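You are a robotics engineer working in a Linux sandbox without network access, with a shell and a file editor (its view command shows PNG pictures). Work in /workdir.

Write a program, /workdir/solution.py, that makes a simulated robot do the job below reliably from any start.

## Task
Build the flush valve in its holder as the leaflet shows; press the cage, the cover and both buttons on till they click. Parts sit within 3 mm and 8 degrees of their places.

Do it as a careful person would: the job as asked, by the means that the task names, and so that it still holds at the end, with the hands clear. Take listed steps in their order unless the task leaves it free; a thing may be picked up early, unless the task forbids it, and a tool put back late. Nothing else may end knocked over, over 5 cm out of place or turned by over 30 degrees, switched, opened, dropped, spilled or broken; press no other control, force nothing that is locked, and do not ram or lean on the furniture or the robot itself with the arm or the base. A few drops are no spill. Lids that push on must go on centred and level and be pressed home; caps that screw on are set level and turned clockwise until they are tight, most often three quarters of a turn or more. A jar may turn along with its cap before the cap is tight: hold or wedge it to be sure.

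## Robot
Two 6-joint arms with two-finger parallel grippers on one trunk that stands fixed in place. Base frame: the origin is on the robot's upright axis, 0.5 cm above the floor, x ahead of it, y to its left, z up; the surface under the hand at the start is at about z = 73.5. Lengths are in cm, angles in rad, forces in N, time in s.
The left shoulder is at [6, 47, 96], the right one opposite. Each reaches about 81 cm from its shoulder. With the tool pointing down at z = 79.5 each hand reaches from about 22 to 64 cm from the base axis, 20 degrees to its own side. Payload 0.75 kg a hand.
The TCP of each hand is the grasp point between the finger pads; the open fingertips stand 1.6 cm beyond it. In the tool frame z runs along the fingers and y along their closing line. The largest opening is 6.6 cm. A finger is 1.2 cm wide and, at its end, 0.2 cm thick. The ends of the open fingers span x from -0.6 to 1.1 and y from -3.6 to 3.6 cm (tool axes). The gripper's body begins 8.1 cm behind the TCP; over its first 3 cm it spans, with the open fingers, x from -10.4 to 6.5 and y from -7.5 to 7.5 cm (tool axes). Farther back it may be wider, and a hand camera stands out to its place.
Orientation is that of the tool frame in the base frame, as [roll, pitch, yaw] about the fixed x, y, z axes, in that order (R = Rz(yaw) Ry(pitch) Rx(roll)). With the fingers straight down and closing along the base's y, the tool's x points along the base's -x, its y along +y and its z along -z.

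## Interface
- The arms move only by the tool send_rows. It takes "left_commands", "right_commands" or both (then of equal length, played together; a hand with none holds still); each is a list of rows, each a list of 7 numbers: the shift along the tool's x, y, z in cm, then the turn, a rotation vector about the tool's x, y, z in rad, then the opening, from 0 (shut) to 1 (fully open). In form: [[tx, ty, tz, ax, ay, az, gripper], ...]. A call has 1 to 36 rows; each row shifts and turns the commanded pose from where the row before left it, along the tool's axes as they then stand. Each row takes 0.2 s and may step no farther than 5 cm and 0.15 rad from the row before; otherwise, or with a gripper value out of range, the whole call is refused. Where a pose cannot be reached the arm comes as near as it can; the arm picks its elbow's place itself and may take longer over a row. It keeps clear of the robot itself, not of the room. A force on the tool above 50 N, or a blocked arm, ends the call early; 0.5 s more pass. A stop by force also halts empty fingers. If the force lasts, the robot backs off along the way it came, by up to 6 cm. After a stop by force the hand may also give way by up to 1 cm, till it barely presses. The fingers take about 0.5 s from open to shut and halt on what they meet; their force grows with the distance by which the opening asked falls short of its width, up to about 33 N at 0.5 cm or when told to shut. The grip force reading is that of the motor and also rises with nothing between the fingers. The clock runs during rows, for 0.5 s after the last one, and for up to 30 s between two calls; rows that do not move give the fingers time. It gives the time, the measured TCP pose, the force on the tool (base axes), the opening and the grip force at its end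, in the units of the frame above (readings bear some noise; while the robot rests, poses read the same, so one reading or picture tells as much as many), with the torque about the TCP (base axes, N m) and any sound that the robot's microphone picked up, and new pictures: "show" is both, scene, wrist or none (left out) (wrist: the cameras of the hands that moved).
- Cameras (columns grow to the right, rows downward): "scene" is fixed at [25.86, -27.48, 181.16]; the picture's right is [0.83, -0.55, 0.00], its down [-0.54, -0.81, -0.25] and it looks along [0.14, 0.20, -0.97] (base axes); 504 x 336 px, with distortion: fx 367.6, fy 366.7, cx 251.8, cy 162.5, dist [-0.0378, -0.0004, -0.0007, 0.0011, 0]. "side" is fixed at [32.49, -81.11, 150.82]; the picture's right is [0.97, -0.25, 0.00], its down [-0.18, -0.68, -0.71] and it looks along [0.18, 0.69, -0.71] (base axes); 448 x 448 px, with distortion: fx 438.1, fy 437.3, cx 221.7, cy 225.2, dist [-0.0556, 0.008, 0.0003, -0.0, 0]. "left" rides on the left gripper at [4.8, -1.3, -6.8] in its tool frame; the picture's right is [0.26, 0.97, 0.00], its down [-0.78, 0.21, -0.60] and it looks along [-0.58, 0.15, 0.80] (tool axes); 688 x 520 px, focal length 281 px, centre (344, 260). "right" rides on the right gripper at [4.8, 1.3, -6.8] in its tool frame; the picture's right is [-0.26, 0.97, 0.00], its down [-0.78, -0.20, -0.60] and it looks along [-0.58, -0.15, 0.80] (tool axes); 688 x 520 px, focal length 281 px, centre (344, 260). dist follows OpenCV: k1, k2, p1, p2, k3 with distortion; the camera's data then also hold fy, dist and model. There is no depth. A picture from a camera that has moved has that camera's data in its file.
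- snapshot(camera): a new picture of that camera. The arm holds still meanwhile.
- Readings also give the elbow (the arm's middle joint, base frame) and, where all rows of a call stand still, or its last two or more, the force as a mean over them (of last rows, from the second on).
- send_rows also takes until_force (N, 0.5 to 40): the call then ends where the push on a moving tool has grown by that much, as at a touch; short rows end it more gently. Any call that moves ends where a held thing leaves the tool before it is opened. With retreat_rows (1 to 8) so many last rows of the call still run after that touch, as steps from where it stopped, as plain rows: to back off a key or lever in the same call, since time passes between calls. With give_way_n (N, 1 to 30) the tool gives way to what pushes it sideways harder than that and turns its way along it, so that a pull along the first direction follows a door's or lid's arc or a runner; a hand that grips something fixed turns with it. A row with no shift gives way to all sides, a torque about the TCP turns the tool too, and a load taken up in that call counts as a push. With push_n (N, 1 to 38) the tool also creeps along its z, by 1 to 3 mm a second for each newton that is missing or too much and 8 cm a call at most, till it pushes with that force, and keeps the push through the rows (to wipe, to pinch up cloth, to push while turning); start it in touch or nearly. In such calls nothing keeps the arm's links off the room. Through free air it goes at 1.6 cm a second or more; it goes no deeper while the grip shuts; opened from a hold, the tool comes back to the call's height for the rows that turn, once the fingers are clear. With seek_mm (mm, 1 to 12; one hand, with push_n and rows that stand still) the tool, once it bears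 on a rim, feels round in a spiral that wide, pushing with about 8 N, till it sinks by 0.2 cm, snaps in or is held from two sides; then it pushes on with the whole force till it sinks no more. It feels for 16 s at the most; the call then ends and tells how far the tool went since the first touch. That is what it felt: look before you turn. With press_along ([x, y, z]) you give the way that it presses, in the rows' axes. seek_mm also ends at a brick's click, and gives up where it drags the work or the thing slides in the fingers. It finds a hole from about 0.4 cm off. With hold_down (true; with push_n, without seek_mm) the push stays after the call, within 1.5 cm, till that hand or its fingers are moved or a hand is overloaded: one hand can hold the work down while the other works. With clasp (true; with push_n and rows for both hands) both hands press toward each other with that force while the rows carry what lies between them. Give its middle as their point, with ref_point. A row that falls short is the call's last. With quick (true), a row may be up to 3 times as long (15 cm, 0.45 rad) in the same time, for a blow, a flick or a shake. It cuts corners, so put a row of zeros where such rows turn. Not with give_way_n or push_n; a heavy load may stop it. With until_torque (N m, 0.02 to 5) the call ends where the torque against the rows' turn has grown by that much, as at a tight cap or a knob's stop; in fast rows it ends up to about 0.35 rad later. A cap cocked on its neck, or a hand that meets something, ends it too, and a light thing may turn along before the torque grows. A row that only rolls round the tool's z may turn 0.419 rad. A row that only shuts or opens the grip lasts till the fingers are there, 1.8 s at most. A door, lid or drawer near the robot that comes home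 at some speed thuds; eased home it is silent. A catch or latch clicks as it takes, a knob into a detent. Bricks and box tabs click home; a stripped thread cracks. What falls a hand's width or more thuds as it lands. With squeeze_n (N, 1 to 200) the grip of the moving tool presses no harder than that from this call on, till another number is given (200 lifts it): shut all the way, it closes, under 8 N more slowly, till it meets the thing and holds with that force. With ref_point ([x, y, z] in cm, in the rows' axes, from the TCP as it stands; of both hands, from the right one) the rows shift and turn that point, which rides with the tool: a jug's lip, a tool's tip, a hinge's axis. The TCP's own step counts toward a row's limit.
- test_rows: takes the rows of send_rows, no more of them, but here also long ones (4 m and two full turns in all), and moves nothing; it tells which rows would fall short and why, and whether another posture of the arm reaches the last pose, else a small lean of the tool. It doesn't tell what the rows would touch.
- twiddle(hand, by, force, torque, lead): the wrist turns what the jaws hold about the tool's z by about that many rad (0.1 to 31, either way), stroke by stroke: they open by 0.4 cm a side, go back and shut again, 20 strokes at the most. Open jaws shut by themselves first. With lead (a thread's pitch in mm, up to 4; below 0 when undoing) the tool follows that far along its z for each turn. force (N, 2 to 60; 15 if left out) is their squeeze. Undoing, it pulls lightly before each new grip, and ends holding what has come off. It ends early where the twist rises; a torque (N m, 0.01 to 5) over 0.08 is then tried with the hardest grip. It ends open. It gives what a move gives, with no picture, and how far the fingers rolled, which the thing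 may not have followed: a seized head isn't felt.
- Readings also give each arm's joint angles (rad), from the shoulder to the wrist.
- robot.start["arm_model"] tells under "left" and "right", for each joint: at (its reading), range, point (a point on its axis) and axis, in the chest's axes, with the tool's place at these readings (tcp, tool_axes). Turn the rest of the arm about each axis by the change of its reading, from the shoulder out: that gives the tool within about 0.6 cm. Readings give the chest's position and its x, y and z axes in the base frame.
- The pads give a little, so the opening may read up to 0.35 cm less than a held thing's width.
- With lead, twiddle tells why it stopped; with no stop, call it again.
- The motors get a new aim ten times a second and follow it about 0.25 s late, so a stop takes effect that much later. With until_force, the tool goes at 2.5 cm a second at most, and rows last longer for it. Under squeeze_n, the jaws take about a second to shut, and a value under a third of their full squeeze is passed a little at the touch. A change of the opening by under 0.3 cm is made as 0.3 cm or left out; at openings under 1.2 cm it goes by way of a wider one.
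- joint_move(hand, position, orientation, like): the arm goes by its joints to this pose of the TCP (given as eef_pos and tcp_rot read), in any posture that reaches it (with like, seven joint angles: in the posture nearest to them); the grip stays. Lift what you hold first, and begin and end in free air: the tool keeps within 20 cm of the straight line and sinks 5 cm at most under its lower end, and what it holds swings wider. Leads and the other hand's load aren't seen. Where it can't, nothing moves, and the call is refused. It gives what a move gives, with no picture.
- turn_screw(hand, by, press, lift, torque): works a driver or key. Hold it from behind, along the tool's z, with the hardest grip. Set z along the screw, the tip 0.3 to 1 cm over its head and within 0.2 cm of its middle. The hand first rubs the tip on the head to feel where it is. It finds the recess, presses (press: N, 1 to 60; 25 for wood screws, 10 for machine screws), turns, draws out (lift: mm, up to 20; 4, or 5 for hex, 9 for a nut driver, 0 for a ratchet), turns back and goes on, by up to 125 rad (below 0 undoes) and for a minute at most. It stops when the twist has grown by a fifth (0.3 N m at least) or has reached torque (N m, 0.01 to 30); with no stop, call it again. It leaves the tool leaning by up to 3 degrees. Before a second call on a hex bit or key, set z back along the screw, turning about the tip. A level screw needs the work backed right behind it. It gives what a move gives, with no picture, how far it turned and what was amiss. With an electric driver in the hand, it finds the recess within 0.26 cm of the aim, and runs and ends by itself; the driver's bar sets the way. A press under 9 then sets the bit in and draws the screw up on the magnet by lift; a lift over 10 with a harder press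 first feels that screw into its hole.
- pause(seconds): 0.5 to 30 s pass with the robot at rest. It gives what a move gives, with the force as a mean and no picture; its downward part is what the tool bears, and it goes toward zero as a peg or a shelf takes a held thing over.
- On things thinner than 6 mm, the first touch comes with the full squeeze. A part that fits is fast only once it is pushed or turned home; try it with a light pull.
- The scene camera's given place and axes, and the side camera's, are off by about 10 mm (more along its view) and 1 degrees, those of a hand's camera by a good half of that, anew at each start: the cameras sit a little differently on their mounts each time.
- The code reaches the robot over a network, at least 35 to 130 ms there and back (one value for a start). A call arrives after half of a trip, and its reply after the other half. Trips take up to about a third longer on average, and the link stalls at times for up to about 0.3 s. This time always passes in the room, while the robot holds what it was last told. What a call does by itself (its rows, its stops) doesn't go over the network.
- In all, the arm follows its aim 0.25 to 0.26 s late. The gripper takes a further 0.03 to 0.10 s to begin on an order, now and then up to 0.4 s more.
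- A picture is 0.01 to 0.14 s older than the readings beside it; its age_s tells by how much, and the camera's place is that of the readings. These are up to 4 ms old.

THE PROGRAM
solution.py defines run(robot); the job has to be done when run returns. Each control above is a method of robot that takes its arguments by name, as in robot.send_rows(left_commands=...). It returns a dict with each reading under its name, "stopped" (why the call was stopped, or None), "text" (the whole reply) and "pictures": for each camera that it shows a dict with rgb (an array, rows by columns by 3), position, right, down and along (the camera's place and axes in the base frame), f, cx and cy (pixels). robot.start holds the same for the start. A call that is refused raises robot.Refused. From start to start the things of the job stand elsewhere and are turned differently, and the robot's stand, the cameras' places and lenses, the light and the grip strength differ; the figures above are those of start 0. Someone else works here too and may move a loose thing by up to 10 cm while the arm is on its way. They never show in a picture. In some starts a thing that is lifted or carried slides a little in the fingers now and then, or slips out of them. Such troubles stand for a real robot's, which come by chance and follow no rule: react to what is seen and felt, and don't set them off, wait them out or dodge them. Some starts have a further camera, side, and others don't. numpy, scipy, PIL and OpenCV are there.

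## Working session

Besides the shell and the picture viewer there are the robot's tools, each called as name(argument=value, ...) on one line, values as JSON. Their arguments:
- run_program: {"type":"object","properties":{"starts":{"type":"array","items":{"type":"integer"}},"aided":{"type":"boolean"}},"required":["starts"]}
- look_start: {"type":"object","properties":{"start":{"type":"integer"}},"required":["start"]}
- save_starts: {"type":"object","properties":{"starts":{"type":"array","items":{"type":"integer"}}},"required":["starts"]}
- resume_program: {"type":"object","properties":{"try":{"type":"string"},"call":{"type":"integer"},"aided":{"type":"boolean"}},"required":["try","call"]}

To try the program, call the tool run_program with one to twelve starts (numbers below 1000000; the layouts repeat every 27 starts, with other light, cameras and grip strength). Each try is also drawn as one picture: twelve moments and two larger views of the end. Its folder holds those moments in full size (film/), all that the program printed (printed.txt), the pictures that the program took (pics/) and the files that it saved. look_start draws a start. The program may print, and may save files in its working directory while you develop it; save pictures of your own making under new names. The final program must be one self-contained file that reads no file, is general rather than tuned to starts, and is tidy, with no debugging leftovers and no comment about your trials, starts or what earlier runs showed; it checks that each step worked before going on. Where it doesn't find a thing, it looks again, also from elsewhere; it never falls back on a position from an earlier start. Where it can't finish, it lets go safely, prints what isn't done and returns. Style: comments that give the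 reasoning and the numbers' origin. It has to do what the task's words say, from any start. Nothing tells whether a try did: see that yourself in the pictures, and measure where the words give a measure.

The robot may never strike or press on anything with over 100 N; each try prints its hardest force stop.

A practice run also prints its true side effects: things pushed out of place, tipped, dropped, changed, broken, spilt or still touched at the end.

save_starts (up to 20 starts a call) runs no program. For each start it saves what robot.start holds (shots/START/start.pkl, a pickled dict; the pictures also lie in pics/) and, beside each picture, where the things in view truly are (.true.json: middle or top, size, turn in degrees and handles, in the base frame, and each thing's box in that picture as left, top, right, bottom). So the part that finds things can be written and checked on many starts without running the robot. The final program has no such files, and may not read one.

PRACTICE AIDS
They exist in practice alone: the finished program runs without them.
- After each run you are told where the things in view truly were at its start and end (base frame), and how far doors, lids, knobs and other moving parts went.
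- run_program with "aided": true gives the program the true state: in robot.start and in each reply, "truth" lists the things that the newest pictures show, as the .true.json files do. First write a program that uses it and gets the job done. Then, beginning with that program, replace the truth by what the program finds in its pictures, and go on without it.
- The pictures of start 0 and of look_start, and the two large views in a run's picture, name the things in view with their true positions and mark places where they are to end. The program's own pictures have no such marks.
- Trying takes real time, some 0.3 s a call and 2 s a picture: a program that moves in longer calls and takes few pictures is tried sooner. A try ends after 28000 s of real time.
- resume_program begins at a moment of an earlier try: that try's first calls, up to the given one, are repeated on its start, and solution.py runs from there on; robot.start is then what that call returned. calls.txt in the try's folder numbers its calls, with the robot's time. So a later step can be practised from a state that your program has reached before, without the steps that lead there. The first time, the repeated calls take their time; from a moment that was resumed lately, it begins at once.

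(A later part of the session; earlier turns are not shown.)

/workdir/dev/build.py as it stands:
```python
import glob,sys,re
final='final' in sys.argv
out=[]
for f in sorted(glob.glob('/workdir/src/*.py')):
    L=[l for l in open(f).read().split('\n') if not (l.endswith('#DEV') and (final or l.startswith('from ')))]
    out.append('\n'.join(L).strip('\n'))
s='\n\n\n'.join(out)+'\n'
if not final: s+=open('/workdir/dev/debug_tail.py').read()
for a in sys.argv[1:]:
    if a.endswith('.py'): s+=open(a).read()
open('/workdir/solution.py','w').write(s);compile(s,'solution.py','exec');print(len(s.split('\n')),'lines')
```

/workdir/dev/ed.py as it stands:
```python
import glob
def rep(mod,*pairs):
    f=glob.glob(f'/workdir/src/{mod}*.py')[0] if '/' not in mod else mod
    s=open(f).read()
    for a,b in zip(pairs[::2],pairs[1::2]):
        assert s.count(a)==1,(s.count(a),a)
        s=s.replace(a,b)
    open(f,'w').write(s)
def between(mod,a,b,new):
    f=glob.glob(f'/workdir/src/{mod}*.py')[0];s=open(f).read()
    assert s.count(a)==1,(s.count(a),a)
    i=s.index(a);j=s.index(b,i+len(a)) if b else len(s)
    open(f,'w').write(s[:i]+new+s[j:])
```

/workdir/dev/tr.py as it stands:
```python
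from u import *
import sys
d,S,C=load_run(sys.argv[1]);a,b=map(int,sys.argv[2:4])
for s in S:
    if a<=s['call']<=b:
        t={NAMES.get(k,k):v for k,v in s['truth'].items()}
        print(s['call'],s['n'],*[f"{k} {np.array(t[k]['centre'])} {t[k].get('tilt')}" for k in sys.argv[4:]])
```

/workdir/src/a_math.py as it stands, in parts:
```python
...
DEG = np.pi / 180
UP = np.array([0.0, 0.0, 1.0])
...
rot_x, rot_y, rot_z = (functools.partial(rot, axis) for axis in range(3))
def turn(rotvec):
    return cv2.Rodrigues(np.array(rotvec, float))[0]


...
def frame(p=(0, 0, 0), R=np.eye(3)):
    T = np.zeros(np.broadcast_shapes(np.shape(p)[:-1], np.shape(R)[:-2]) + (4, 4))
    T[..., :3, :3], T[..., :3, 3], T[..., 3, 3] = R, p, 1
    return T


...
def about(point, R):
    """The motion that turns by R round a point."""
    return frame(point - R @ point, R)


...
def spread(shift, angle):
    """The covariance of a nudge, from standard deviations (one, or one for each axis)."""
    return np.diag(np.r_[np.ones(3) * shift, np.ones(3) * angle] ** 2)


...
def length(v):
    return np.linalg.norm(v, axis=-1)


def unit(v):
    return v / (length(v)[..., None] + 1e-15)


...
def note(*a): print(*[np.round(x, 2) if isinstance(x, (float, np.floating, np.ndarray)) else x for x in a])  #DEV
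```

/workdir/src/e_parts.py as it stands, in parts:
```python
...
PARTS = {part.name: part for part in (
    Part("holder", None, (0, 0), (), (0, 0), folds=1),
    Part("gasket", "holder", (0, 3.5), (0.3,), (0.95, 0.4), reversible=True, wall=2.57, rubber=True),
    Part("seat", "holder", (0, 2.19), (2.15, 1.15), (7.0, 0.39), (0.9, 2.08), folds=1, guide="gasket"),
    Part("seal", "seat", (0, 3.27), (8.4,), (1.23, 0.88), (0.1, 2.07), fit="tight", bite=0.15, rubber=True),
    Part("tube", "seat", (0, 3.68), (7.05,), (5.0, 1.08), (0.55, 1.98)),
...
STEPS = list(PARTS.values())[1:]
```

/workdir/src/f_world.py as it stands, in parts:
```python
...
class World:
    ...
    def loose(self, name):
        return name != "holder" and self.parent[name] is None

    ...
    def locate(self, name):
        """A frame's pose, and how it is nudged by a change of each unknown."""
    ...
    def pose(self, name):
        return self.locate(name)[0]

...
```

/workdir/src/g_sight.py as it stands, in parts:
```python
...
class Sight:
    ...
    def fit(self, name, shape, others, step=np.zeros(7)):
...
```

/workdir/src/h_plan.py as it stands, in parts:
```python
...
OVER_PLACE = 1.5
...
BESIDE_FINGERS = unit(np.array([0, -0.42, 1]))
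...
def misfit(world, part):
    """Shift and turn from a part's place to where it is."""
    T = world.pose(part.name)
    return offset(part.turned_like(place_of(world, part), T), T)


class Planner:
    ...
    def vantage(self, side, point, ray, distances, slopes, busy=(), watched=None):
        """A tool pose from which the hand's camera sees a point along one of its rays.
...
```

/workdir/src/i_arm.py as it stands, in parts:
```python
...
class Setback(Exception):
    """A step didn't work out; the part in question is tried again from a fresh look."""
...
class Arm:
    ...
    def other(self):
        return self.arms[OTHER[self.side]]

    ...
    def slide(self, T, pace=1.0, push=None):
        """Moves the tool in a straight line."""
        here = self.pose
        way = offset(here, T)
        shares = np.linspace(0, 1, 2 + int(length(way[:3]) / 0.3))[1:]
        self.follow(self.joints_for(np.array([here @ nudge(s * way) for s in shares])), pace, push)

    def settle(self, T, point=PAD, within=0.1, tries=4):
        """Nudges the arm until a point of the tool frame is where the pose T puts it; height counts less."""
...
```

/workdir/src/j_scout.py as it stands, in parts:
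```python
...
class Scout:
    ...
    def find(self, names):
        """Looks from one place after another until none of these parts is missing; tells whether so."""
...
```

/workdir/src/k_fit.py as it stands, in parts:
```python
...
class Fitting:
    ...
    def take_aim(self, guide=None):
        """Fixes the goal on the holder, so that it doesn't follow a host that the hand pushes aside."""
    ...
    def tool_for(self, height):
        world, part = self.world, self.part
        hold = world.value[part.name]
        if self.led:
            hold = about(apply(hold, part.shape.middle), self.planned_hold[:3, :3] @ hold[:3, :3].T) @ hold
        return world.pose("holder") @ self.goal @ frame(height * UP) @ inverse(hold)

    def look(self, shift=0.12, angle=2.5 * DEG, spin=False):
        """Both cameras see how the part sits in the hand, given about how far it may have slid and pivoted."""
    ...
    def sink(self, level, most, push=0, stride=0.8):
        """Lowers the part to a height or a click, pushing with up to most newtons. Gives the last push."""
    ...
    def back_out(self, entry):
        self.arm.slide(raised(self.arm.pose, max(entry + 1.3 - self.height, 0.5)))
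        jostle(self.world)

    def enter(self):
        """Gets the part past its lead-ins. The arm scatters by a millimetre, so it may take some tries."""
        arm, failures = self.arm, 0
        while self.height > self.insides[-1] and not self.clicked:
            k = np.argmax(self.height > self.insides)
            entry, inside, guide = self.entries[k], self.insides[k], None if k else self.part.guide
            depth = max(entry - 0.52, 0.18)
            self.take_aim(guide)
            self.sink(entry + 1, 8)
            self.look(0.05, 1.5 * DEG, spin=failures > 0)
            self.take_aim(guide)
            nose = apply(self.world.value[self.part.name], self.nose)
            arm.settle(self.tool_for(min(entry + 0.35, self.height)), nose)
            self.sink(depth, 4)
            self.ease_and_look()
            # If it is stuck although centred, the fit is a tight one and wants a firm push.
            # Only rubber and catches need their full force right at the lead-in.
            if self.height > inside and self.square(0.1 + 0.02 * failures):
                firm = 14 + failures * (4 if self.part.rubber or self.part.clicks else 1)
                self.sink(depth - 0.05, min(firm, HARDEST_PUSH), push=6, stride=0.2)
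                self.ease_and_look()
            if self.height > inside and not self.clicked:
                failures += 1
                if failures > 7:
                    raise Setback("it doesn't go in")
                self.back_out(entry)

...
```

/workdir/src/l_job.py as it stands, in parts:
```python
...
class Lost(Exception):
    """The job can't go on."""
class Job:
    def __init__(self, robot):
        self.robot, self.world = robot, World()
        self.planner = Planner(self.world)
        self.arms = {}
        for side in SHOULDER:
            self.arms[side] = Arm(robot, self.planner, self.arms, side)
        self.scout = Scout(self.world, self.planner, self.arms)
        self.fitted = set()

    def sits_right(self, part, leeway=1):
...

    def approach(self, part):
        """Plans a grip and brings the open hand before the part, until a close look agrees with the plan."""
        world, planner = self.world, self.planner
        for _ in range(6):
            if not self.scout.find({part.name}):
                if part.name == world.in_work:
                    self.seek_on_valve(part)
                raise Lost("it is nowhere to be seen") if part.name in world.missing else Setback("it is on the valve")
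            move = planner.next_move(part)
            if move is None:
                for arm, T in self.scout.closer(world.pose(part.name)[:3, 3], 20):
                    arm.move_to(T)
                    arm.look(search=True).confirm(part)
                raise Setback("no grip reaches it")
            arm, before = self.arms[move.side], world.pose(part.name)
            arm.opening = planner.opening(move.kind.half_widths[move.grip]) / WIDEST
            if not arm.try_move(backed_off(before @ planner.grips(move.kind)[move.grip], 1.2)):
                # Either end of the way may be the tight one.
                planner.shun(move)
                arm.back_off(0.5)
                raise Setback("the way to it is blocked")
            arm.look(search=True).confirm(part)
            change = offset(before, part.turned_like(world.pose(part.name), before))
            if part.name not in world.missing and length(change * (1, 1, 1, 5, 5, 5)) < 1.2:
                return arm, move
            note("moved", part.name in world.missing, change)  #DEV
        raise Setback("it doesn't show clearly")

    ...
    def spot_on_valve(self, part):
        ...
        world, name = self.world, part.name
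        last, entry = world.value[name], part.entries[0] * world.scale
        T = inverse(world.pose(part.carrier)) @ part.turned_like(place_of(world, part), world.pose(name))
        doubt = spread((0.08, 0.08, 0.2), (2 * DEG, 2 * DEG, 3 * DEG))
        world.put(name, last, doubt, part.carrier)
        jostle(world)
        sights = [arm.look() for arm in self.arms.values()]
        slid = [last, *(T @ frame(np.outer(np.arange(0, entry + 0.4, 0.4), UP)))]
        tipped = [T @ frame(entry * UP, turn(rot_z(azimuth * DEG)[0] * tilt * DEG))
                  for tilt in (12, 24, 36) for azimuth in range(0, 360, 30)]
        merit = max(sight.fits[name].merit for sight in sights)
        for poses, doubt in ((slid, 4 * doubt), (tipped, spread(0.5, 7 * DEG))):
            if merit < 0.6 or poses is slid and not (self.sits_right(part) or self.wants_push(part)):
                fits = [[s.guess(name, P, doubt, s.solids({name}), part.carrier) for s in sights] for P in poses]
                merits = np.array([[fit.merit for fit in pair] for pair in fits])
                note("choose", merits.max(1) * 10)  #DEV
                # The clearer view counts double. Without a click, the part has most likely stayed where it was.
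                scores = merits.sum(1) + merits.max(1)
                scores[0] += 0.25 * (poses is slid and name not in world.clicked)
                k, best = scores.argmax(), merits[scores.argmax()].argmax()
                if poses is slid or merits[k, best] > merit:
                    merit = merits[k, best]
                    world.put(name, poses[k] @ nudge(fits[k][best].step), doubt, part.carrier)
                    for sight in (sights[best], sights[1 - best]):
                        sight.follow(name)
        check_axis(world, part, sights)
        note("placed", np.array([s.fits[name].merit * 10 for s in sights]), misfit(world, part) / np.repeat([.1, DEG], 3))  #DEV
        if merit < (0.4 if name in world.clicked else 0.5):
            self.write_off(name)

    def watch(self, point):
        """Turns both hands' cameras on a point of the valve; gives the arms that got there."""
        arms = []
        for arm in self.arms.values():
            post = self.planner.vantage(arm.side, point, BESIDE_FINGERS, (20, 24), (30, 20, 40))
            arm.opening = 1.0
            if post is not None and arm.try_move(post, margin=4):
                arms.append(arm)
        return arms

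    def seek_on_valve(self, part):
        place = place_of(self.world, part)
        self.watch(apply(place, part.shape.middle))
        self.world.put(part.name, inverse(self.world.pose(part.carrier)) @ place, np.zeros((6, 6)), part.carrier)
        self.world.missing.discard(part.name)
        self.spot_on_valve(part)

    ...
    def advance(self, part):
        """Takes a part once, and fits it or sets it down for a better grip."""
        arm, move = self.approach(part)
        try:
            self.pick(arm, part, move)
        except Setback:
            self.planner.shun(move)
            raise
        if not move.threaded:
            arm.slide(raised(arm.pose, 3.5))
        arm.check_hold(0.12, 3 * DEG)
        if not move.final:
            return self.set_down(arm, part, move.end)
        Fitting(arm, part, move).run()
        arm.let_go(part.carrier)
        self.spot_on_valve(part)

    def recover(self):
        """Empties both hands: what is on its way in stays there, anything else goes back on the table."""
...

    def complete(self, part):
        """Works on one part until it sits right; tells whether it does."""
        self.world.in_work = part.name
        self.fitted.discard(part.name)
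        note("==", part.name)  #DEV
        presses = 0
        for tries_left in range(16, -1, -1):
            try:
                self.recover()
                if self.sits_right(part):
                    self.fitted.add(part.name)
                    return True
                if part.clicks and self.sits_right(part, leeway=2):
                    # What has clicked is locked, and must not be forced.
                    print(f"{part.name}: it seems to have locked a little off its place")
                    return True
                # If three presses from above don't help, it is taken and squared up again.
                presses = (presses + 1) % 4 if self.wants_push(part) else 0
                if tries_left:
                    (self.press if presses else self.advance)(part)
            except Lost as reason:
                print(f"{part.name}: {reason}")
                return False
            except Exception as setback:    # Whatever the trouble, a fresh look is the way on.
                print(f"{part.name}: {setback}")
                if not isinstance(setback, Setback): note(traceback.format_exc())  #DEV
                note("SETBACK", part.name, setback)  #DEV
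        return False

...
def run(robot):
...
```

```bash
cd /workdir && cp -r src bak/src_040 && cat > /tmp/e1.py <<'EOF'
from ed import *
rep('k_',
'''            self.look(0.05, 1.5 * DEG, spin=failures > 0)
''',
'''            self.look(0.05, 1.5 * DEG, spin=failures > 0)
            if failures and guide:
                self.check_guide()
''',
'''    def enter(self):
''',
'''    def check_guide(self):
        """A failed try may have pushed the guide aside. In its place, it matches with a merit of about 0.6."""
        fits = [arm.sight.fits[self.part.guide] for arm in (self.arm, self.watcher)]
        note("guide", np.array([(fit.merit * 10, fit.amount) for fit in fits]).ravel())  #DEV
        if max((fit.merit for fit in fits if fit.amount > 30), default=1) < 0.55:
            raise Setback(f"the {self.part.guide} may be out of its place")

    def enter(self):
''')
rep('l_',
'''        tipped = [T @ frame(entry * UP, turn(rot_z(azimuth * DEG)[0] * tilt * DEG))
                  for tilt in (12, 24, 36) for azimuth in range(0, 360, 30)]
''',
'''        askew = [T @ frame(entry * UP + shift * way, turn(tilt * DEG * way))
                 for shift, tilt in ((0, 12), (0, 24), (0, 36), (1, 0), (2, 0))
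                 for way in rot_z(np.arange(12) * 30 * DEG)[:, 0]]
''',
'''(tipped, spread(0.5, 7 * DEG))''', '''(askew, spread(0.5, 7 * DEG))''',
'''        if merit < (0.4 if name in world.clicked else 0.5):
''',
'''        # The dark holder's empty recess passes for the black gasket with a merit of up to 0.56.
        if merit < (0.4 if name in world.clicked else 0.58 if name == "gasket" else 0.5):
''',
'''            post = self.planner.vantage(arm.side, point, BESIDE_FINGERS, (20, 24), (30, 20, 40))
''',
'''            post = self.planner.vantage(arm.side, point, BESIDE_FINGERS, (20, 24, 28), (30, 20, 40),
                                        [other.pose for other in arms])
''',
'''        self.world.in_work = part.name
        self.fitted.discard(part.name)
        note("==", part.name)  #DEV
        presses = 0
        for tries_left in range(16, -1, -1):
            try:
                self.recover()
''',
'''        self.world.in_work = part.name
        self.fitted.discard(part.name)
        note("==", part.name)  #DEV
        presses = 0
        for tries_left in range(16, -1, -1):
            try:
                self.recover()
                if part.guide in self.touched and self.world.loose(part.name):
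                    self.make_sure_of_guide(part)
''',
'''    def complete(self, part):
''',
'''    def make_sure_of_guide(self, part):
        """A part that had to be taken off the valve again, or fell off, may have upset the one that it met."""
        self.touched.remove(part.guide)
        self.seek_on_valve(PARTS[part.guide])
        if not self.complete(PARTS[part.guide]):
            raise Lost(f"the {part.guide} is out of its place")
        self.world.in_work = part.name

    def complete(self, part):
''',
'''        Fitting(arm, part, move).run()
''',
'''        self.touched.add(part.guide)
        Fitting(arm, part, move).run()
''',
'''        self.fitted = set()
''',
'''        self.fitted, self.touched = set(), set()
''')
EOF
dev/py /tmp/e1.py; sed -n 1,140p src/g_sight.py
```

```text
from f_world import *  #DEV


# ---------------------------------------------------------------------------
# Reading a picture: following what is known, and recognising what is not.
# ---------------------------------------------------------------------------
def muted(hue):
    """Cameras differ most in how strong a strong colour comes out, so those are all made alike."""
    return unit(hue) * 0.7 * np.tanh(length(hue) / 0.7)[..., None]


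def grown(mask, border=0):
    """A mask made one pixel wider all round."""
    return cv2.dilate(mask.astype(np.uint8), np.ones((3, 3)), borderValue=border) > 0


def leading(guesses, most):
    """The best few of some guesses, which begin with their scores."""
    guesses = sorted(guesses, key=lambda guess: -guess[0])[:most]
    return [guess for guess in guesses if guess[0] > max(guesses[0][0] - 0.2, 0.3)]


class Sight:
    """What one picture adds to the world."""

    def __init__(self, world, picture, side):
        self.world, self.picture, self.side, self.camera = world, picture, side, side + " camera"
        self.readings = [(side, world.joints[side], world.gap[side]) for side in SHOULDER]
        self.fits, self.seen, self.riddles = {}, set(), []

    def again(self):
        """Takes the world's arms back to the moment of this picture, to read it anew."""
        for reading in self.readings:
            self.world.read_arm(*reading)
        return Sight(self.world, self.picture, self.side)

    def read(self, search=False, fingers=False):
        if fingers:
            # The mount is least sure along the view, where an error isn't a mere shift of the outline.
            along = self.world.value[self.camera][:3, 2]
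            self.follow(self.side, [np.r_[along * depth, 0, 0, 0, 0] for depth in (0, -0.8, 0.8, -1.6, 1.6)])
        doubted = set(self.world.missing)
        self.review()
        if search:
            # What failed to show from one side and shows from another may lie on another face than believed.
            for name in sorted(doubted & self.seen):
                self.confirm(PARTS[name])
            self.search()

    def solids(self, without=()):
        back = inverse(self.world.pose(self.camera))
        return [(shape, back @ T, scale) for name, (shape, T, scale) in self.world.solids().items()
                if name not in without]

    def fit(self, name, shape, others, step=np.zeros(7)):
        world = self.world
        T, J = world.seen_from(self.camera, name)
        # Only what lies near the line of sight can hide it or stand behind it.
        line = apply(T, shape.middle)
        others = [(s, P, scale) for s, P, scale in others
                  if length(np.cross(apply(P, s.middle), unit(line)))
                  < s.radius + 2 + 1.3 * shape.radius * length(apply(P, s.middle)) / length(line)]
        solid = shape, T, 1 if name in SHOULDER else world.scale
        return Fit(self.picture, solid, others, world.pose(self.camera)[2, :3], J @ world.cov @ J.T, step)

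    def accept(self, name, fit):
        self.world.learn(self.world.seen_from(self.camera, name)[1], fit)
        self.seen.add(name)
        self.fits[name] = fit

    def follow(self, name, steps=(np.zeros(7),)):
        """Refines a known pose, starting from each of some guesses. Gives the best fit, taken or not."""
        shape = SHAPES.get(name) or hand_shapes(self.world.gap[name])[0]
        others = self.solids({name} | self.world.missing)
        fit = max((self.fit(name, shape, others, step) for step in steps), key=lambda f: f.merit)
        # An outline laid on the wrong edges seldom finds 0.4 of its own; the right ones give 0.6 to 0.9.
        if fit.merit > (0.6 if name in self.world.missing else 0.4):
            self.accept(name, fit)
        return fit

    def follow_held(self, name):
        """Follows a part in a hand from several guesses, since its edges have like ones close beside them."""
        # A spin of 3.5 degrees lays one edge of a cage's rib on the next.
        steps = [np.eye(7)[5] * spin * DEG for spin in ((0, -3.5, 3.5) if PARTS[name].folds else (0,))]
        if self.world.parent[name] != self.side:
            # The other hand's camera judges distance by size alone. It may have missed
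            # a slide between the pads of 1 mm, or a pivot of the long pipe by 2 degrees.
            A, pivot = adjoint(inverse(self.world.value[name]) @ frame(PAD)), SHAPES[name].height * DEG / 6
            self.world.loosen(name, A @ spread((0.1, 0, 0.1), (0, pivot, 0)) @ A.T)
            steps += [np.r_[A[:, 4] * pivot * k, 0] for k in (-1.5, 1.5)]
        return self.follow(name, steps)

    def review(self):
        """Follows all known things, those that look largest first. Loose ones that fail to show go missing."""
        world = self.world
        eye = world.pose(self.camera)[:3, 3]
        for name in sorted(world.things, key=lambda n: length(world.pose(n)[:3, 3] - eye) / SHAPES[n].radius):
            self.fits[name] = fit = self.follow_held(name) if world.parent[name] in SHOULDER else self.follow(name)
            if name in self.seen:
                world.missing.discard(name)
            elif world.loose(name) and fit.amount > 40 and fit.support < 0.25 and length(fit.solid[1][:3, 3]) < 45:
                world.missing.add(name)

    def guess(self, name, T, doubt, others, parent=None):
        """Tries a part at a pose, without learning from it."""
        self.world.put("guess", T, doubt, parent)
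        return self.fit("guess", SHAPES[name], others)

    def mark_score(self, fit):
        """How plainly a button shows the mark of the face that should be in view: its dot or its pocket."""
        shape, T, scale = fit.placed
        height = fit.edges.local[:, 2]
        mark = (height == shape.height) | (height < 0)
        score = 0.5 * (fit.found[mark].mean() - 0.5) if fit.support and mark.any() else 0
        # The dot is mostly 0.4 to 0.9 darker, in log brightness, than the face all round it.
        rim = shape.points[shape.points[:, 2] == shape.height] * scale
        pixels = self.picture.project(np.array([apply(T, rim * (r, r, 1)) for r in (0.5, 1.45)]))
        rgb = cv2.remap(self.picture.rgb, pixels.astype(np.float32), None, cv2.INTER_LINEAR)
        inner, outer = np.log(rgb.mean(-1) + 8)
        return score + (T[:3, 2] @ unit(T[:3, 3]) < -0.3) * np.clip(np.percentile(outer - inner, 10) - 0.25, 0, 0.25)

    def confirm(self, part):
        """Checks a loose part against its look-alikes: itself turned or on another face, or the other button."""
        world, name = self.world, part.name
        if not world.loose(name) or name in world.missing or self.fits[name].amount < 20:
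            return
        T, others = world.pose(name), self.solids({name} | world.missing)
        level = T[:3, 2 if abs(T[2, 2]) < 0.8 else 0]
        # Once a button has been in the hand, it can only be mistaken for the other one where that one lies.
        kinds = [p for p in PARTS.values() if p is part or p.boxy and part.boxy and world.loose(p.name) and (
            name not in world.handled or p.name in world.things and length(offset(T, world.pose(p.name))[:3]) < 2)]
        rivals = [(kind, kind.resting(rot_z(yaw) @ rest, apply(T, part.shape.middle * world.scale), world.scale))
                  for kind in kinds for rest in kind.rests
                  for yaw in np.arctan2(level[1], level[0]) + np.arange(4) * 90 * DEG]
        rivals += [(part, T @ spin) for spin in part.false_spins if part.folds > 1 or abs(T[2, 2]) > 0.99]
        propped = world.propped(part, T)
        if propped and not part.reversible:
            rivals.append((part, T @ about(part.shape.skin.mean(0) * world.scale, rot_x(np.pi))))

        def score(rival):
```

```bash
cd /workdir && cat > /tmp/e2.py <<'EOF'
from ed import *
rep('l_',
'''                if part.guide in self.touched and self.world.loose(part.name):
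                    self.make_sure_of_guide(part)
''', '',
'''    def make_sure_of_guide(self, part):
        """A part that had to be taken off the valve again, or fell off, may have upset the one that it met."""
        self.touched.remove(part.guide)
        self.seek_on_valve(PARTS[part.guide])
        if not self.complete(PARTS[part.guide]):
            raise Lost(f"the {part.guide} is out of its place")
        self.world.in_work = part.name

''', '',
'''    def approach(self, part):
''',
'''    def locate(self, part):
        """Finds a part if it is missing, and sees to what it may have upset."""
        world = self.world
        if not self.scout.find({part.name}):
            if part.name == world.in_work:
                self.seek_on_valve(part)
            raise Lost("it is nowhere to be seen") if part.name in world.missing else Setback("it is on the valve")
        if part.guide and part.name in self.tried and length(misfit(world, part)[:2]) > 2 * OVER_PLACE:
            # It has fallen off the valve, or was taken off again; the part that it met may have gone along.
            self.tried.remove(part.name)
            self.seek_on_valve(PARTS[part.guide])
            if not self.complete(PARTS[part.guide]):
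                raise Lost(f"the {part.guide} is out of its place")
            world.in_work = part.name

    def approach(self, part):
''',
'''            if not self.scout.find({part.name}):
                if part.name == world.in_work:
                    self.seek_on_valve(part)
                raise Lost("it is nowhere to be seen") if part.name in world.missing else Setback("it is on the valve")
            move =''',
'''            self.locate(part)
            move =''',
'''        self.touched.add(part.guide)
''', '''        self.tried.add(part.name)
''',
'self.fitted, self.touched', 'self.fitted, self.tried')
EOF
dev/py /tmp/e2.py
cat > dev/x_shove.py <<'EOF'


# shoves the gasket aside with the seat; makes cage and cover fail once so that their guides are checked
_enter = Fitting.enter
SHOVED = set()
def enter(self):
    arm, part, world = self.arm, self.part, self.world
    seed = int(abs(arm.robot.start['left_eef_pos'][0] * 1e4 + arm.robot.start['pictures']['left']['rgb'][:9, :9].sum()))
    rng = np.random.default_rng(seed)
    if part.name == "seat" and part.name not in SHOVED:
        SHOVED.add(part.name)
        self.take_aim("gasket"); self.sink(self.entries[0] + 1, 8); self.look(); self.take_aim("gasket")
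        arm.settle(self.tool_for(self.entries[0] + 0.35)); self.sink(1.6, 4)
        d = rng.uniform(0.6, 2.6); way = rot_z(rng.uniform(0, 6.3))[0] * d
        T = self.tool_for(1.7); p = world.pose("seat")[:3, 3]
        T = about(p, turn(np.cross(UP, -unit(way)) * 10 * DEG)) @ T
        arm.slide(frame(way + 0.2 * UP) @ T, 1.0, push=0); note('SHOVE', way); print('SHOVE', d)
        self.back_out(self.entries[0]); self.look()
    elif part.guide and part.name not in SHOVED and not self.move.threaded:
        SHOVED.add(part.name); raise Setback("on purpose")
    _enter(self)
Fitting.enter = enter
EOF
cat > dev/x_short.py <<'EOF'


del STEPS[3:]
Job.inspect = lambda self, parts: None
EOF
python3 dev/build.py dev/x_shove.py dev/x_short.py; python3 -c "import solution"
```

```text
2669 lines
```

run_program(starts=[415,416,417,418,419,420,421,422], aided=true)

```text
start 415: the program ran to its end; ended at 311 s after 218 calls; force stops 0; side effects: none; picture: runs/041_start415/film.png
truly, at the start (base frame, cm): tank gasket middle [53.1, 17.9, 74.8], turned -178.0 degrees; valve seat middle [34.2, 15.4, 80.3], turned -152.0 degrees; valve seal middle [63.0, 36.0, 74.9], turned -24.0 degrees; lift tube middle [49.6, 28.6, 78.1], turned 56.0 degrees; green float middle [36.1, 5.4, 75.3], turned 43.0 degrees; blue float middle [40.4, 26.9, 75.7], turned 168.0 degrees; overflow pipe middle [45.0, -24.7, 80.5], turned -119.0 degrees; overflow funnel middle [58.9, 0.7, 75.7], turned -168.0 degrees; valve cage middle [62.6, -12.7, 76.9], turned 158.0 degrees; top cover middle [53.3, -27.4, 75.4], turned -90.0 degrees; big button middle [47.8, -12.9, 75.0], turned -34.0 degrees; small button middle [53.9, -13.7, 75.0], turned -74.0 degrees
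truly, at the end (base frame, cm): tank gasket middle [47.7, 1.7, 78.3], turned 116.0 degrees; valve seat middle [47.8, -0.3, 82.5], turned -87.0 degrees; valve seal middle [47.6, 1.7, 80.5], turned -28.0 degrees; lift tube middle [49.6, 28.6, 78.1], turned 56.0 degrees; green float middle [36.1, 5.4, 75.3], turned 43.0 degrees; blue float middle [40.4, 26.9, 75.7], turned 168.0 degrees; overflow pipe middle [45.0, -24.7, 80.5], turned -119.0 degrees; overflow funnel middle [58.9, 0.7, 75.7], turned -168.0 degrees; valve cage middle [62.6, -12.7, 76.9], turned 158.0 degrees; top cover middle [53.3, -27.4, 75.4], turned -90.0 degrees; big button middle [47.8, -12.9, 75.0], turned -34.0 degrees; small button middle [53.9, -13.7, 75.0], turned -74.0 degrees
SHOVE 0.7164542124434284
The valve is built.
218 sim 311.00 real 522.66 pictures 99

start 416: the program ran to its end; ended at 468 s after 312 calls; force stops 0; side effects: none; picture: runs/041_start416/film.png
truly, at the start (base frame, cm): tank gasket middle [35.0, 3.4, 73.6], turned 116.0 degrees; valve seat middle [57.1, 27.5, 78.9], turned 19.0 degrees; valve seal middle [66.8, 10.7, 73.7], turned 119.0 degrees; lift tube middle [45.7, 29.1, 76.7], turned 147.0 degrees; green float middle [59.7, 41.5, 74.1], turned 62.0 degrees; blue float middle [43.7, 39.3, 74.5], turned 100.0 degrees; overflow pipe middle [57.7, -12.4, 79.1], turned -102.0 degrees; overflow funnel middle [53.6, -6.2, 74.5], turned 2.0 degrees; valve cage middle [44.4, -10.2, 75.7], turned 74.0 degrees; top cover middle [48.4, -20.4, 74.3], turned -6.0 degrees; big button middle [58.9, -17.5, 73.8], turned 74.0 degrees; small button middle [67.9, -34.8, 73.8], turned 62.0 degrees
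truly, at the end (base frame, cm): tank gasket middle [48.9, 10.2, 76.9], turned 66.0 degrees; valve seat middle [49.1, 8.3, 81.0], turned -86.0 degrees; valve seal middle [49.1, 10.2, 79.0], turned 55.0 degrees; lift tube middle [45.7, 29.1, 76.7], turned 147.0 degrees; green float middle [59.7, 41.5, 74.1], turned 62.0 degrees; blue float middle [43.7, 39.3, 74.5], turned 100.0 degrees; overflow pipe middle [57.7, -12.4, 79.1], turned -102.0 degrees; overflow funnel middle [53.6, -6.2, 74.5], turned 2.0 degrees; valve cage middle [44.4, -10.2, 75.7], turned 74.0 degrees; top cover middle [48.4, -20.4, 74.3], turned -6.0 degrees; big button middle [58.9, -17.5, 73.8], turned 74.0 degrees; small button middle [67.9, -34.8, 73.8], turned 62.0 degrees
SHOVE 1.6583738266614785
seat: the gasket may be out of its place
The valve is built.
312 sim 468.30 real 682.18 pictures 130

start 417: the program ran to its end; ended at 488 s after 322 calls; force stops 0; side effects: none; picture: runs/041_start417/film.png
truly, at the start (base frame, cm): tank gasket middle [34.8, 34.9, 73.7], turned -27.0 degrees; valve seat middle [44.6, 16.0, 78.8], turned 11.0 degrees; valve seal middle [64.7, 8.8, 73.8], turned -128.0 degrees; lift tube middle [51.5, 39.7, 76.7], turned -165.0 degrees; green float middle [43.6, -0.4, 74.2], turned 5.0 degrees; blue float middle [48.5, 24.6, 74.6], turned 101.0 degrees; overflow pipe middle [62.2, -13.9, 78.9], turned -104.0 degrees; overflow funnel middle [37.7, -15.0, 74.6], turned -109.0 degrees; valve cage middle [34.1, 6.4, 75.7], turned 59.0 degrees; top cover middle [51.2, -20.5, 74.3], turned -46.0 degrees; big button middle [54.3, -31.7, 73.9], turned -11.0 degrees; small button middle [60.2, -31.1, 73.9], turned 73.0 degrees
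truly, at the end (base frame, cm): tank gasket middle [50.9, 8.2, 76.9], turned 18.0 degrees; valve seat middle [51.1, 6.3, 80.8], turned -86.0 degrees; valve seal middle [50.9, 8.1, 78.9], turned -144.0 degrees; lift tube middle [51.5, 39.7, 76.7], turned -165.0 degrees; green float middle [43.6, -0.4, 74.2], turned 5.0 degrees; blue float middle [48.5, 24.6, 74.6], turned 101.0 degrees; overflow pipe middle [62.2, -13.9, 78.9], turned -104.0 degrees; overflow funnel middle [37.7, -15.0, 74.6], turned -109.0 degrees; valve cage middle [34.1, 6.4, 75.7], turned 59.0 degrees; top cover middle [51.2, -20.5, 74.3], turned -46.0 degrees; big button middle [54.3, -31.7, 73.9], turned -11.0 degrees; small button middle [60.2, -31.1, 73.9], turned 73.0 degrees
SHOVE 1.5075810642441065
seat: the gasket may be out of its place
seal: it has turned too far in the fingers
The valve is built.
322 sim 488.10 real 726.30 pictures 127

start 418: the program ran to its end; ended at 500 s after 312 calls; force stops 0; side effects: none; picture: runs/041_start418/film.png
truly, at the start (base frame, cm): tank gasket middle [54.4, 18.9, 73.8], turned 29.0 degrees; valve seat middle [39.9, 37.8, 79.0], turned 147.0 degrees; valve seal middle [35.5, 22.0, 73.9], turned -23.0 degrees; lift tube middle [60.3, 6.4, 76.9], turned -16.0 degrees; green float middle [64.6, 32.9, 74.3], turned 117.0 degrees; blue float middle [63.9, 19.7, 74.7], turned -8.0 degrees; overflow pipe middle [41.9, -17.0, 79.2], turned -124.0 degrees; overflow funnel middle [47.8, -28.3, 74.7], turned -160.0 degrees; valve cage middle [55.9, -3.2, 75.8], turned -25.0 degrees; top cover middle [32.0, 6.0, 74.5], turned -63.0 degrees; big button middle [59.6, -17.3, 74.0], turned 98.0 degrees; small button middle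 [29.3, -4.6, 74.0], turned -154.0 degrees
truly, at the end (base frame, cm): tank gasket middle [48.1, 5.4, 77.1], turned -13.0 degrees; valve seat middle [48.0, 3.4, 81.1], turned -93.0 degrees; valve seal middle [48.2, 5.3, 79.2], turned -2.0 degrees; lift tube middle [60.3, 6.4, 76.9], turned -16.0 degrees; green float middle [64.6, 32.9, 74.3], turned 117.0 degrees; blue float middle [63.9, 19.7, 74.7], turned -8.0 degrees; overflow pipe middle [41.9, -17.0, 79.2], turned -124.0 degrees; overflow funnel middle [47.8, -28.3, 74.7], turned -160.0 degrees; valve cage middle [55.9, -3.2, 75.8], turned -25.0 degrees; top cover middle [32.0, 6.0, 74.5], turned -63.0 degrees; big button middle [59.6, -17.3, 74.0], turned 98.0 degrees; small button middle [29.3, -4.6, 74.0], turned -154.0 degrees
SHOVE 1.7264987812916526
seat: the gasket may be out of its place
gasket: the fingers missed it
gasket: the fingers missed it
The valve is built.
312 sim 499.60 real 620.37 pictures 136

start 419: the program ran to its end; ended at 495 s after 352 calls; force stops 0; side effects: none; picture: runs/041_start419/film.png
truly, at the start (base frame, cm): tank gasket middle [47.3, 20.6, 74.3], turned 43.0 degrees; valve seat middle [55.3, 38.5, 79.6], turned 18.0 degrees; valve seal middle [41.6, 48.7, 74.4], turned -78.0 degrees; lift tube middle [30.2, 18.0, 77.4], turned -71.0 degrees; green float middle [34.8, 8.7, 74.8], turned 17.0 degrees; blue float middle [55.6, 11.3, 75.2], turned 19.0 degrees; overflow pipe middle [53.2, -14.9, 79.7], turned -67.0 degrees; overflow funnel middle [44.1, -34.0, 75.2], turned 65.0 degrees; valve cage middle [62.5, -24.3, 76.4], turned 27.0 degrees; top cover middle [41.6, -11.0, 75.0], turned -5.0 degrees; big button middle [19.6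, -10.5, 74.5], turned 141.0 degrees; small button middle [29.6, -17.2, 74.5], turned 82.0 degrees
truly, at the end (base frame, cm): tank gasket middle [47.4, 9.7, 77.6], turned 109.0 degrees; valve seat middle [47.3, 7.7, 81.7], turned -92.0 degrees; valve seal middle [47.4, 9.6, 79.6], turned -82.0 degrees; lift tube middle [30.2, 18.0, 77.4], turned -71.0 degrees; green float middle [34.8, 8.7, 74.8], turned 17.0 degrees; blue float middle [55.6, 11.3, 75.2], turned 19.0 degrees; overflow pipe middle [53.2, -14.9, 79.7], turned -67.0 degrees; overflow funnel middle [44.1, -34.0, 75.2], turned 65.0 degrees; valve cage middle [62.5, -24.3, 76.4], turned 27.0 degrees; top cover middle [41.6, -11.0, 75.0], turned -5.0 degrees; big button middle [19.6, -10.5, 74.5], turned 141.0 degrees; small button middle [29.6, -17.2, 74.5], turned 82.0 degrees
SHOVE 2.2959717403810918
seat: it doesn't go in
The valve is built.
352 sim 495.10 real 708.77 pictures 142

start 420: the program ran to its end; ended at 390 s after 242 calls; force stops 0; side effects: none; picture: runs/041_start420/film.png
truly, at the start (base frame, cm): tank gasket middle [62.0, 16.0, 74.7], turned -55.0 degrees; valve seat middle [56.4, 43.4, 79.7], turned 138.0 degrees; valve seal middle [44.5, 58.7, 74.8], turned 18.0 degrees; lift tube middle [49.8, 29.9, 77.7], turned -8.0 degrees; green float middle [39.2, 50.7, 75.2], turned 123.0 degrees; blue float middle [44.4, 37.4, 75.6], turned 112.0 degrees; overflow pipe middle [52.9, 1.4, 79.9], turned -62.0 degrees; overflow funnel middle [51.7, -22.4, 75.6], turned 32.0 degrees; valve cage middle [30.9, 19.6, 76.7], turned 144.0 degrees; top cover middle [37.0, -10.4, 75.3], turned -102.0 degrees; big button middle [66.3, -28.4, 74.9], turned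 18.0 degrees; small button middle [40.7, 2.9, 74.9], turned -126.0 degrees
truly, at the end (base frame, cm): tank gasket middle [49.8, 15.7, 77.9], turned -62.0 degrees; valve seat middle [50.1, 13.9, 81.8], turned -83.0 degrees; valve seal middle [49.8, 15.8, 79.9], turned -32.0 degrees; lift tube middle [49.8, 29.9, 77.7], turned -8.0 degrees; green float middle [39.2, 50.7, 75.2], turned 123.0 degrees; blue float middle [44.4, 37.4, 75.6], turned 112.0 degrees; overflow pipe middle [52.9, 1.4, 79.9], turned -62.0 degrees; overflow funnel middle [51.7, -22.4, 75.6], turned 32.0 degrees; valve cage middle [30.9, 19.6, 76.7], turned 144.0 degrees; top cover middle [37.0, -10.4, 75.3], turned -102.0 degrees; big button middle [66.3, -28.4, 74.9], turned 18.0 degrees; small button middle [40.7, 2.9, 74.9], turned -126.0 degrees
SHOVE 1.016127913917018
seat: the gasket may be out of its place
The valve is built.
242 sim 389.50 real 599.23 pictures 109

start 421: the program ran to its end; ended at 249 s after 156 calls; force stops 0; side effects: none; picture: runs/041_start421/film.png
truly, at the start (base frame, cm): tank gasket middle [34.0, 29.2, 74.1], turned 155.0 degrees; valve seat middle [32.8, 11.9, 79.4], turned -47.0 degrees; valve seal middle [68.6, 30.9, 74.2], turned 160.0 degrees; lift tube middle [55.9, 31.6, 77.2], turned -7.0 degrees; green float middle [45.7, 19.2, 74.6], turned -164.0 degrees; blue float middle [41.4, 36.1, 75.0], turned -157.0 degrees; overflow pipe middle [67.5, -17.1, 79.6], turned -54.0 degrees; overflow funnel middle [49.2, -8.5, 75.0], turned 4.0 degrees; valve cage middle [60.5, -41.4, 76.2], turned 120.0 degrees; top cover middle [41.1, -32.4, 74.8], turned 161.0 degrees; big button middle [48.3, -19.8, 74.3], turned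 -110.0 degrees; small button middle [40.1, -15.0, 74.3], turned -6.0 degrees
truly, at the end (base frame, cm): tank gasket middle [47.2, 5.5, 77.4], turned -38.0 degrees; valve seat middle [47.4, 3.5, 81.5], turned -83.0 degrees; valve seal middle [47.2, 5.4, 79.5], turned 102.0 degrees; lift tube middle [55.9, 31.6, 77.2], turned -7.0 degrees; green float middle [45.7, 19.2, 74.6], turned -164.0 degrees; blue float middle [41.4, 36.1, 75.0], turned -157.0 degrees; overflow pipe middle [67.5, -17.1, 79.6], turned -54.0 degrees; overflow funnel middle [49.2, -8.5, 75.0], turned 4.0 degrees; valve cage middle [60.5, -41.4, 76.2], turned 120.0 degrees; top cover middle [41.1, -32.4, 74.8], turned 161.0 degrees; big button middle [48.3, -19.8, 74.3], turned -110.0 degrees; small button middle [40.1, -15.0, 74.3], turned -6.0 degrees
SHOVE 0.8039169094031976
The valve is built.
156 sim 249.20 real 416.00 pictures 77

start 422: the program ran to its end; ended at 440 s after 300 calls; force stops 0; side effects: none; picture: runs/041_start422/film.png
truly, at the start (base frame, cm): tank gasket middle [56.6, -8.1, 73.5], turned -142.0 degrees; valve seat middle [37.3, 24.9, 78.6], turned -147.0 degrees; valve seal middle [27.7, -4.6, 73.6], turned 172.0 degrees; lift tube middle [33.1, 36.8, 76.5], turned -138.0 degrees; green float middle [47.6, 12.3, 74.0], turned 6.0 degrees; blue float middle [70.6, 30.1, 74.4], turned -174.0 degrees; overflow pipe middle [49.2, -22.9, 78.8], turned -52.0 degrees; overflow funnel middle [58.9, -20.9, 74.4], turned 24.0 degrees; valve cage middle [71.9, -30.1, 75.5], turned -42.0 degrees; top cover middle [40.7, -6.1, 74.1], turned 74.0 degrees; big button middle [59.2, -36.9, 73.7], turned 80.0 degrees; small button middle [28.9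, -21.3, 73.7], turned 116.0 degrees
truly, at the end (base frame, cm): tank gasket middle [52.9, 4.2, 76.7], turned -87.0 degrees; valve seat middle [53.0, 2.3, 80.6], turned -88.0 degrees; valve seal middle [52.9, 4.1, 78.7], turned -124.0 degrees; lift tube middle [33.1, 36.8, 76.5], turned -138.0 degrees; green float middle [47.6, 12.3, 74.0], turned 6.0 degrees; blue float middle [70.6, 30.1, 74.4], turned -174.0 degrees; overflow pipe middle [49.2, -22.9, 78.8], turned -52.0 degrees; overflow funnel middle [58.9, -20.9, 74.4], turned 24.0 degrees; valve cage middle [71.9, -30.1, 75.5], turned -42.0 degrees; top cover middle [40.7, -6.1, 74.1], turned 74.0 degrees; big button middle [59.2, -36.9, 73.7], turned 80.0 degrees; small button middle [28.9, -21.3, 73.7], turned 116.0 degrees
SHOVE 1.3616476256668828
seat: the gasket may be out of its place
The valve is built.
300 sim 440.10 real 627.19 pictures 121
```

```bash
cd /workdir && for s in 415 416 417 418 419 420 421 422; do echo "--- $s"; grep -E "guide|placed|SETBACK|==|gap " runs/041_start$s/log.txt | awk '/== seal/{exit} {print}' | sed -n '4,40p' | cut -c1-90 | tr '\n' ';' | cut -c1-1100; echo; done
```

```text
--- 415
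59 gap 0.74 expected 0.82 9.20;79 placed [6.4 7.6] [-0.1 1.2 -0.4 -0.2 -0.4 -0. ];79 == seat;87 gap 0.70 expected 0.81 22.80;134 placed [7.1 7.5] [0.7 0.5 0.2 0.2 -0.2 -0.1];

--- 416
48 == seat;54 gap 0.61 expected 0.76 32.90;96 guide [5.6 74.2 3.4 58.7];118 guide [6.1 51.9 3.9 57.9];138 guide [6.2 63.3 3.7 57.4];157 guide [5.6 78.6 3.6 58.4];176 guide [5.4 81.6 3.3 57.2];176 SETBACK seat the gasket may be out of its place;190 placed [7.5 8. ] [10.4 -2.7 2.1 -1.9 -8.7 -0.1];190 == gasket;197 gap 0.65 expected 0.78 22.90;218 placed [7.3 6.9] [0.8 0.5 -0.7 0.9 -0.7 0. ];225 gap 0.61 expected 0.76 32.60;259 placed [7.3 7.3] [0.8 0. -0. -0.1 -0.2 0.2];

--- 417
56 == seat;62 gap 0.59 expected 0.73 26.40;94 guide [2.2 94. 4. 73.5];94 SETBACK seat the gasket may be out of its place;107 placed [7.2 7.8] [-12.1 -5.3 1.9 -3.6 9. 0.3];107 == gasket;118 gap 0.65 expected 0.75 22.20;174 placed [6.7 6.9] [0. 0.7 -0.8 0. -0.9 0. ];182 gap 0.59 expected 0.73 27.40;212 guide [ 6.2 103.8 6.9 62.4];244 placed [6.2 6.4] [-0.1 -0.7 -0.1 0.5 -1.9 0.1];

--- 418
51 == seat;57 gap 0.60 expected 0.75 32.60;91 guide [ 3.9 103.4 5. 53.9];91 SETBACK seat the gasket may be out of its place;104 placed [8.3 4.2] [0.6 1.4 7.8 4.6 -3.1 0.1];104 == gasket;112 gap 0.00 expected 0.77 6.20;114 SETBACK gasket the fingers missed it;143 gap 0.00 expected 0.77 25.20;145 SETBACK gasket the fingers missed it;199 gap 0.60 expected 0.77 9.80;212 placed [7.7 7.8] [2.2 1.1 0.5 -0.1 -1.3 -0. ];218 gap 0.60 expected 0.75 33.50;254 placed [7.9 8.2] [0.7 0.5 0.4 0.1 0.1 -0.8];

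--- 419
58 == seat;69 gap 0.66 expected 0.76 33.40;103 guide [3.8 41. 5.9 71.5];116 guide [6.4 76.1 6.6 76.1];128 guide [5.9 76.3 6.7 74.1];146 guide [4.5 90.1 6.8 74.2];158 guide [3.9 85.4 6.7 73.9];177 guide [ 4.1 102. 6.8 75.3];196 guide [ 3.7 111. 6.4 76.7];210 SETBACK seat it doesn't go in;223 placed [6.8 8.3] [-5.1 3.4 1.6 3. 4.2 -0.1];223 == gasket;231 gap 0.67 expected 0.78 24.40;245 placed [6.5 8.4] [-0.2 1.4 0.3 0.6 -0.6 0. ];251 gap 0.64 expected 0.76 32.40;275 guide [7.3 79.8 7.7 68.4];300 placed [7.3 7.6] [-0.2 -0.5 0.3 0.1 0.1 -0.4];

--- 420
52 == seat;58 gap 0.62 expected 0.73 32.60;89 guide [7.3 23. 5.3 64.4];89 SETBACK seat the gasket may be out of its place;101 placed [6.8 8.6] [9.1 4.7 1.6 4.3 -7.7 0.3];101 == gasket;109 gap 0.64 expected 0.75 27.40;123 placed [6. 7.6] [-0.3 -0.6 -0. -0. -1.5 -0. ];129 gap 0.62 expected 0.73 32.90;162 placed [6.6 6.9] [0.3 0.5 0.3 0.5 -0. -0.1];

--- 421
52 == seat;58 gap 0.64 expected 0.77 33.10;106 placed [7.5 6.9] [0.6 0.2 0.4 -0.3 -0.2 0.3];

--- 422
63 gap 0.92 expected 0.76 11.00;120 placed [6. 7.8] [-0.1 -1. -0.4 -0.1 0.3 0. ];120 == seat;126 gap 0.62 expected 0.74 25.00;161 guide [3.2 81. 4.7 61.4];161 SETBACK seat the gasket may be out of its place;174 placed [8. 7.3] [ 3.2 -13.3 2.7 -11. -3.1 -0.3];174 == gasket;185 gap 0.70 expected 0.76 20.00;205 placed [7.7 7.9] [-0.5 0.8 -0.3 -0.1 -0.5 -0. ];213 gap 0.65 expected 0.74 25.30;251 placed [7.8 7.5] [0.5 0.3 0.5 0.2 0. 0. ];
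```

```bash
cd /workdir && W=150 dev/lg 041_start418 100 200 "settle|aim" | head -60; dev/py dev/tr.py 041_start418 80 200 gasket | head -20; cat dev/sv.py
```

```text
103 #59 l 4
104 #60 r 9
104 choose [7.8 7.8 8.2]
104 placed [8.3 4.2] [0.6 1.4 7.8 4.6 -3.1 0.1]
104 == gasket
104 plan gasket left tilt 10 stops 0 costs 0.75 1.48
107 #61 l 5 gasket:0.35/3.0
110 #62 l 4 gasket:0.38/2.7
112 gap 0.00 expected 0.77 6.20
114 SETBACK gasket the fingers missed it
116 #63 l 9 gasket:0.41/4.5
119 #64 r 7 gasket:0.36/1.4
121 #65 l 2
123 #66 r 1
125 #67 l 11
128 #68 r 11
130 #69 l 3
132 #70 r 0
134 #71 l 11
134 plan gasket left tilt 10 stops 0 costs 1.41 1.47
136 #72 l 7 gasket:0.30/3.1
141 #73 l 2 gasket:0.29/1.4
143 gap 0.00 expected 0.77 25.20
145 SETBACK gasket the fingers missed it
147 #74 l 8 gasket:0.36/1.1
150 #75 r 7 gasket:0.39/3.4
152 #76 l 2
154 #77 r 0
156 #78 l 11 gasket:0.41/2.1
159 #79 r 11 gasket:0.37/1.4
161 #80 l 3
163 #81 r 0
165 #82 l 10
167 #83 r 10 gasket:0.33/2.3
169 #84 l 8
171 #85 r 6
173 #86 l 7 gasket:0.36/2.9
175 #87 r 8
177 #88 l 5
179 #89 r 4
181 #90 l 10
183 #91 r 12 gasket:0.41/2.9
185 #92 r 5
187 #93 r 3
189 #94 r 1
191 #95 l 8
193 #96 l 4
193 plan gasket right tilt 35 stops 0 costs 1.27 1.79
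195 #97 r 5 gasket:0.33/2.3
198 #98 r 4 gasket:0.22/1.4
199 gap 0.60 expected 0.77 9.80
200 #99 r 4 gasket:0.36/3.2
200 refit in hand 0.67 2.24
200 in hand change [3. -3.2 -2.4 -5.4 -2.1 0.6] 0.60
86 54 gasket [48.6  4.7 77.5] 20
87 55 gasket [48.6  4.7 77.6] 20
90 56 gasket [48.7  4.6 77.3] 9
91 57 gasket [48.7  4.6 77.3] 9
94 58 gasket [48.7  4.6 77.3] 9
103 59 gasket [48.7  4.6 77.3] 9
104 60 gasket [48.7  4.6 77.3] 9
107 61 gasket [48.7  4.6 77.3] 9
110 62 gasket [48.7  4.6 77.3] 9
116 63 gasket [48.7  4.6 77.3] 9
119 64 gasket [48.7  4.6 77.3] 9
121 65 gasket [48.7  4.6 77.3] 9
123 66 gasket [48.7  4.6 77.3] 9
125 67 gasket [48.7  4.6 77.3] 9
128 68 gasket [48.7  4.6 77.3] 9
130 69 gasket [48.7  4.6 77.3] 9
132 70 gasket [48.7  4.6 77.3] 9
134 71 gasket [48.7  4.6 77.3] 9
136 72 gasket [48.7  4.6 77.3] 9
141 73 gasket [48.7  4.6 77.3] 9
# show sights of a run: sv.py RUN n1 n2 ... [-w whole picture] [name to zoom on]
from u import *
a=sys.argv[1:];d=sorted(glob.glob(f'/workdir/runs/*{a[0]}*'))[-1]
S,C=pickle.load(open(d+'/log.pkl','rb'));ims=[]
names=[x for x in a[1:] if x[0].isalpha()];size=[int(x[2:]) for x in a if x.startswith('-s')] or [380]
for n in [int(x) for x in a[1:] if x.isdigit()]:
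    s=S[n];rgb=cv2.imread(f'{d}/s{n:03d}.jpg')[:,:,::-1].copy()
    Ps=[] if '-n' in a else list(s['pix'].values());box=[v for k,v in s['pix'].items() if any(k.startswith(x) for x in names)]
    if box: im=overlay(rgb,Ps,size[0],25,box)
    else: im=overlay(rgb,Ps,500,0,[np.array([[0,0],[688,520]])])[61:439]
    ims.append(label(im,f"{n} {s['camera'][0]}"))
mont(ims,min(len(ims),1540//ims[0].shape[1]))
```

```bash
cd /workdir && dev/py dev/sv.py 041_start418 59 60 61 62 63 64 96 97 gasket -s380
```

```text
(no output)
```

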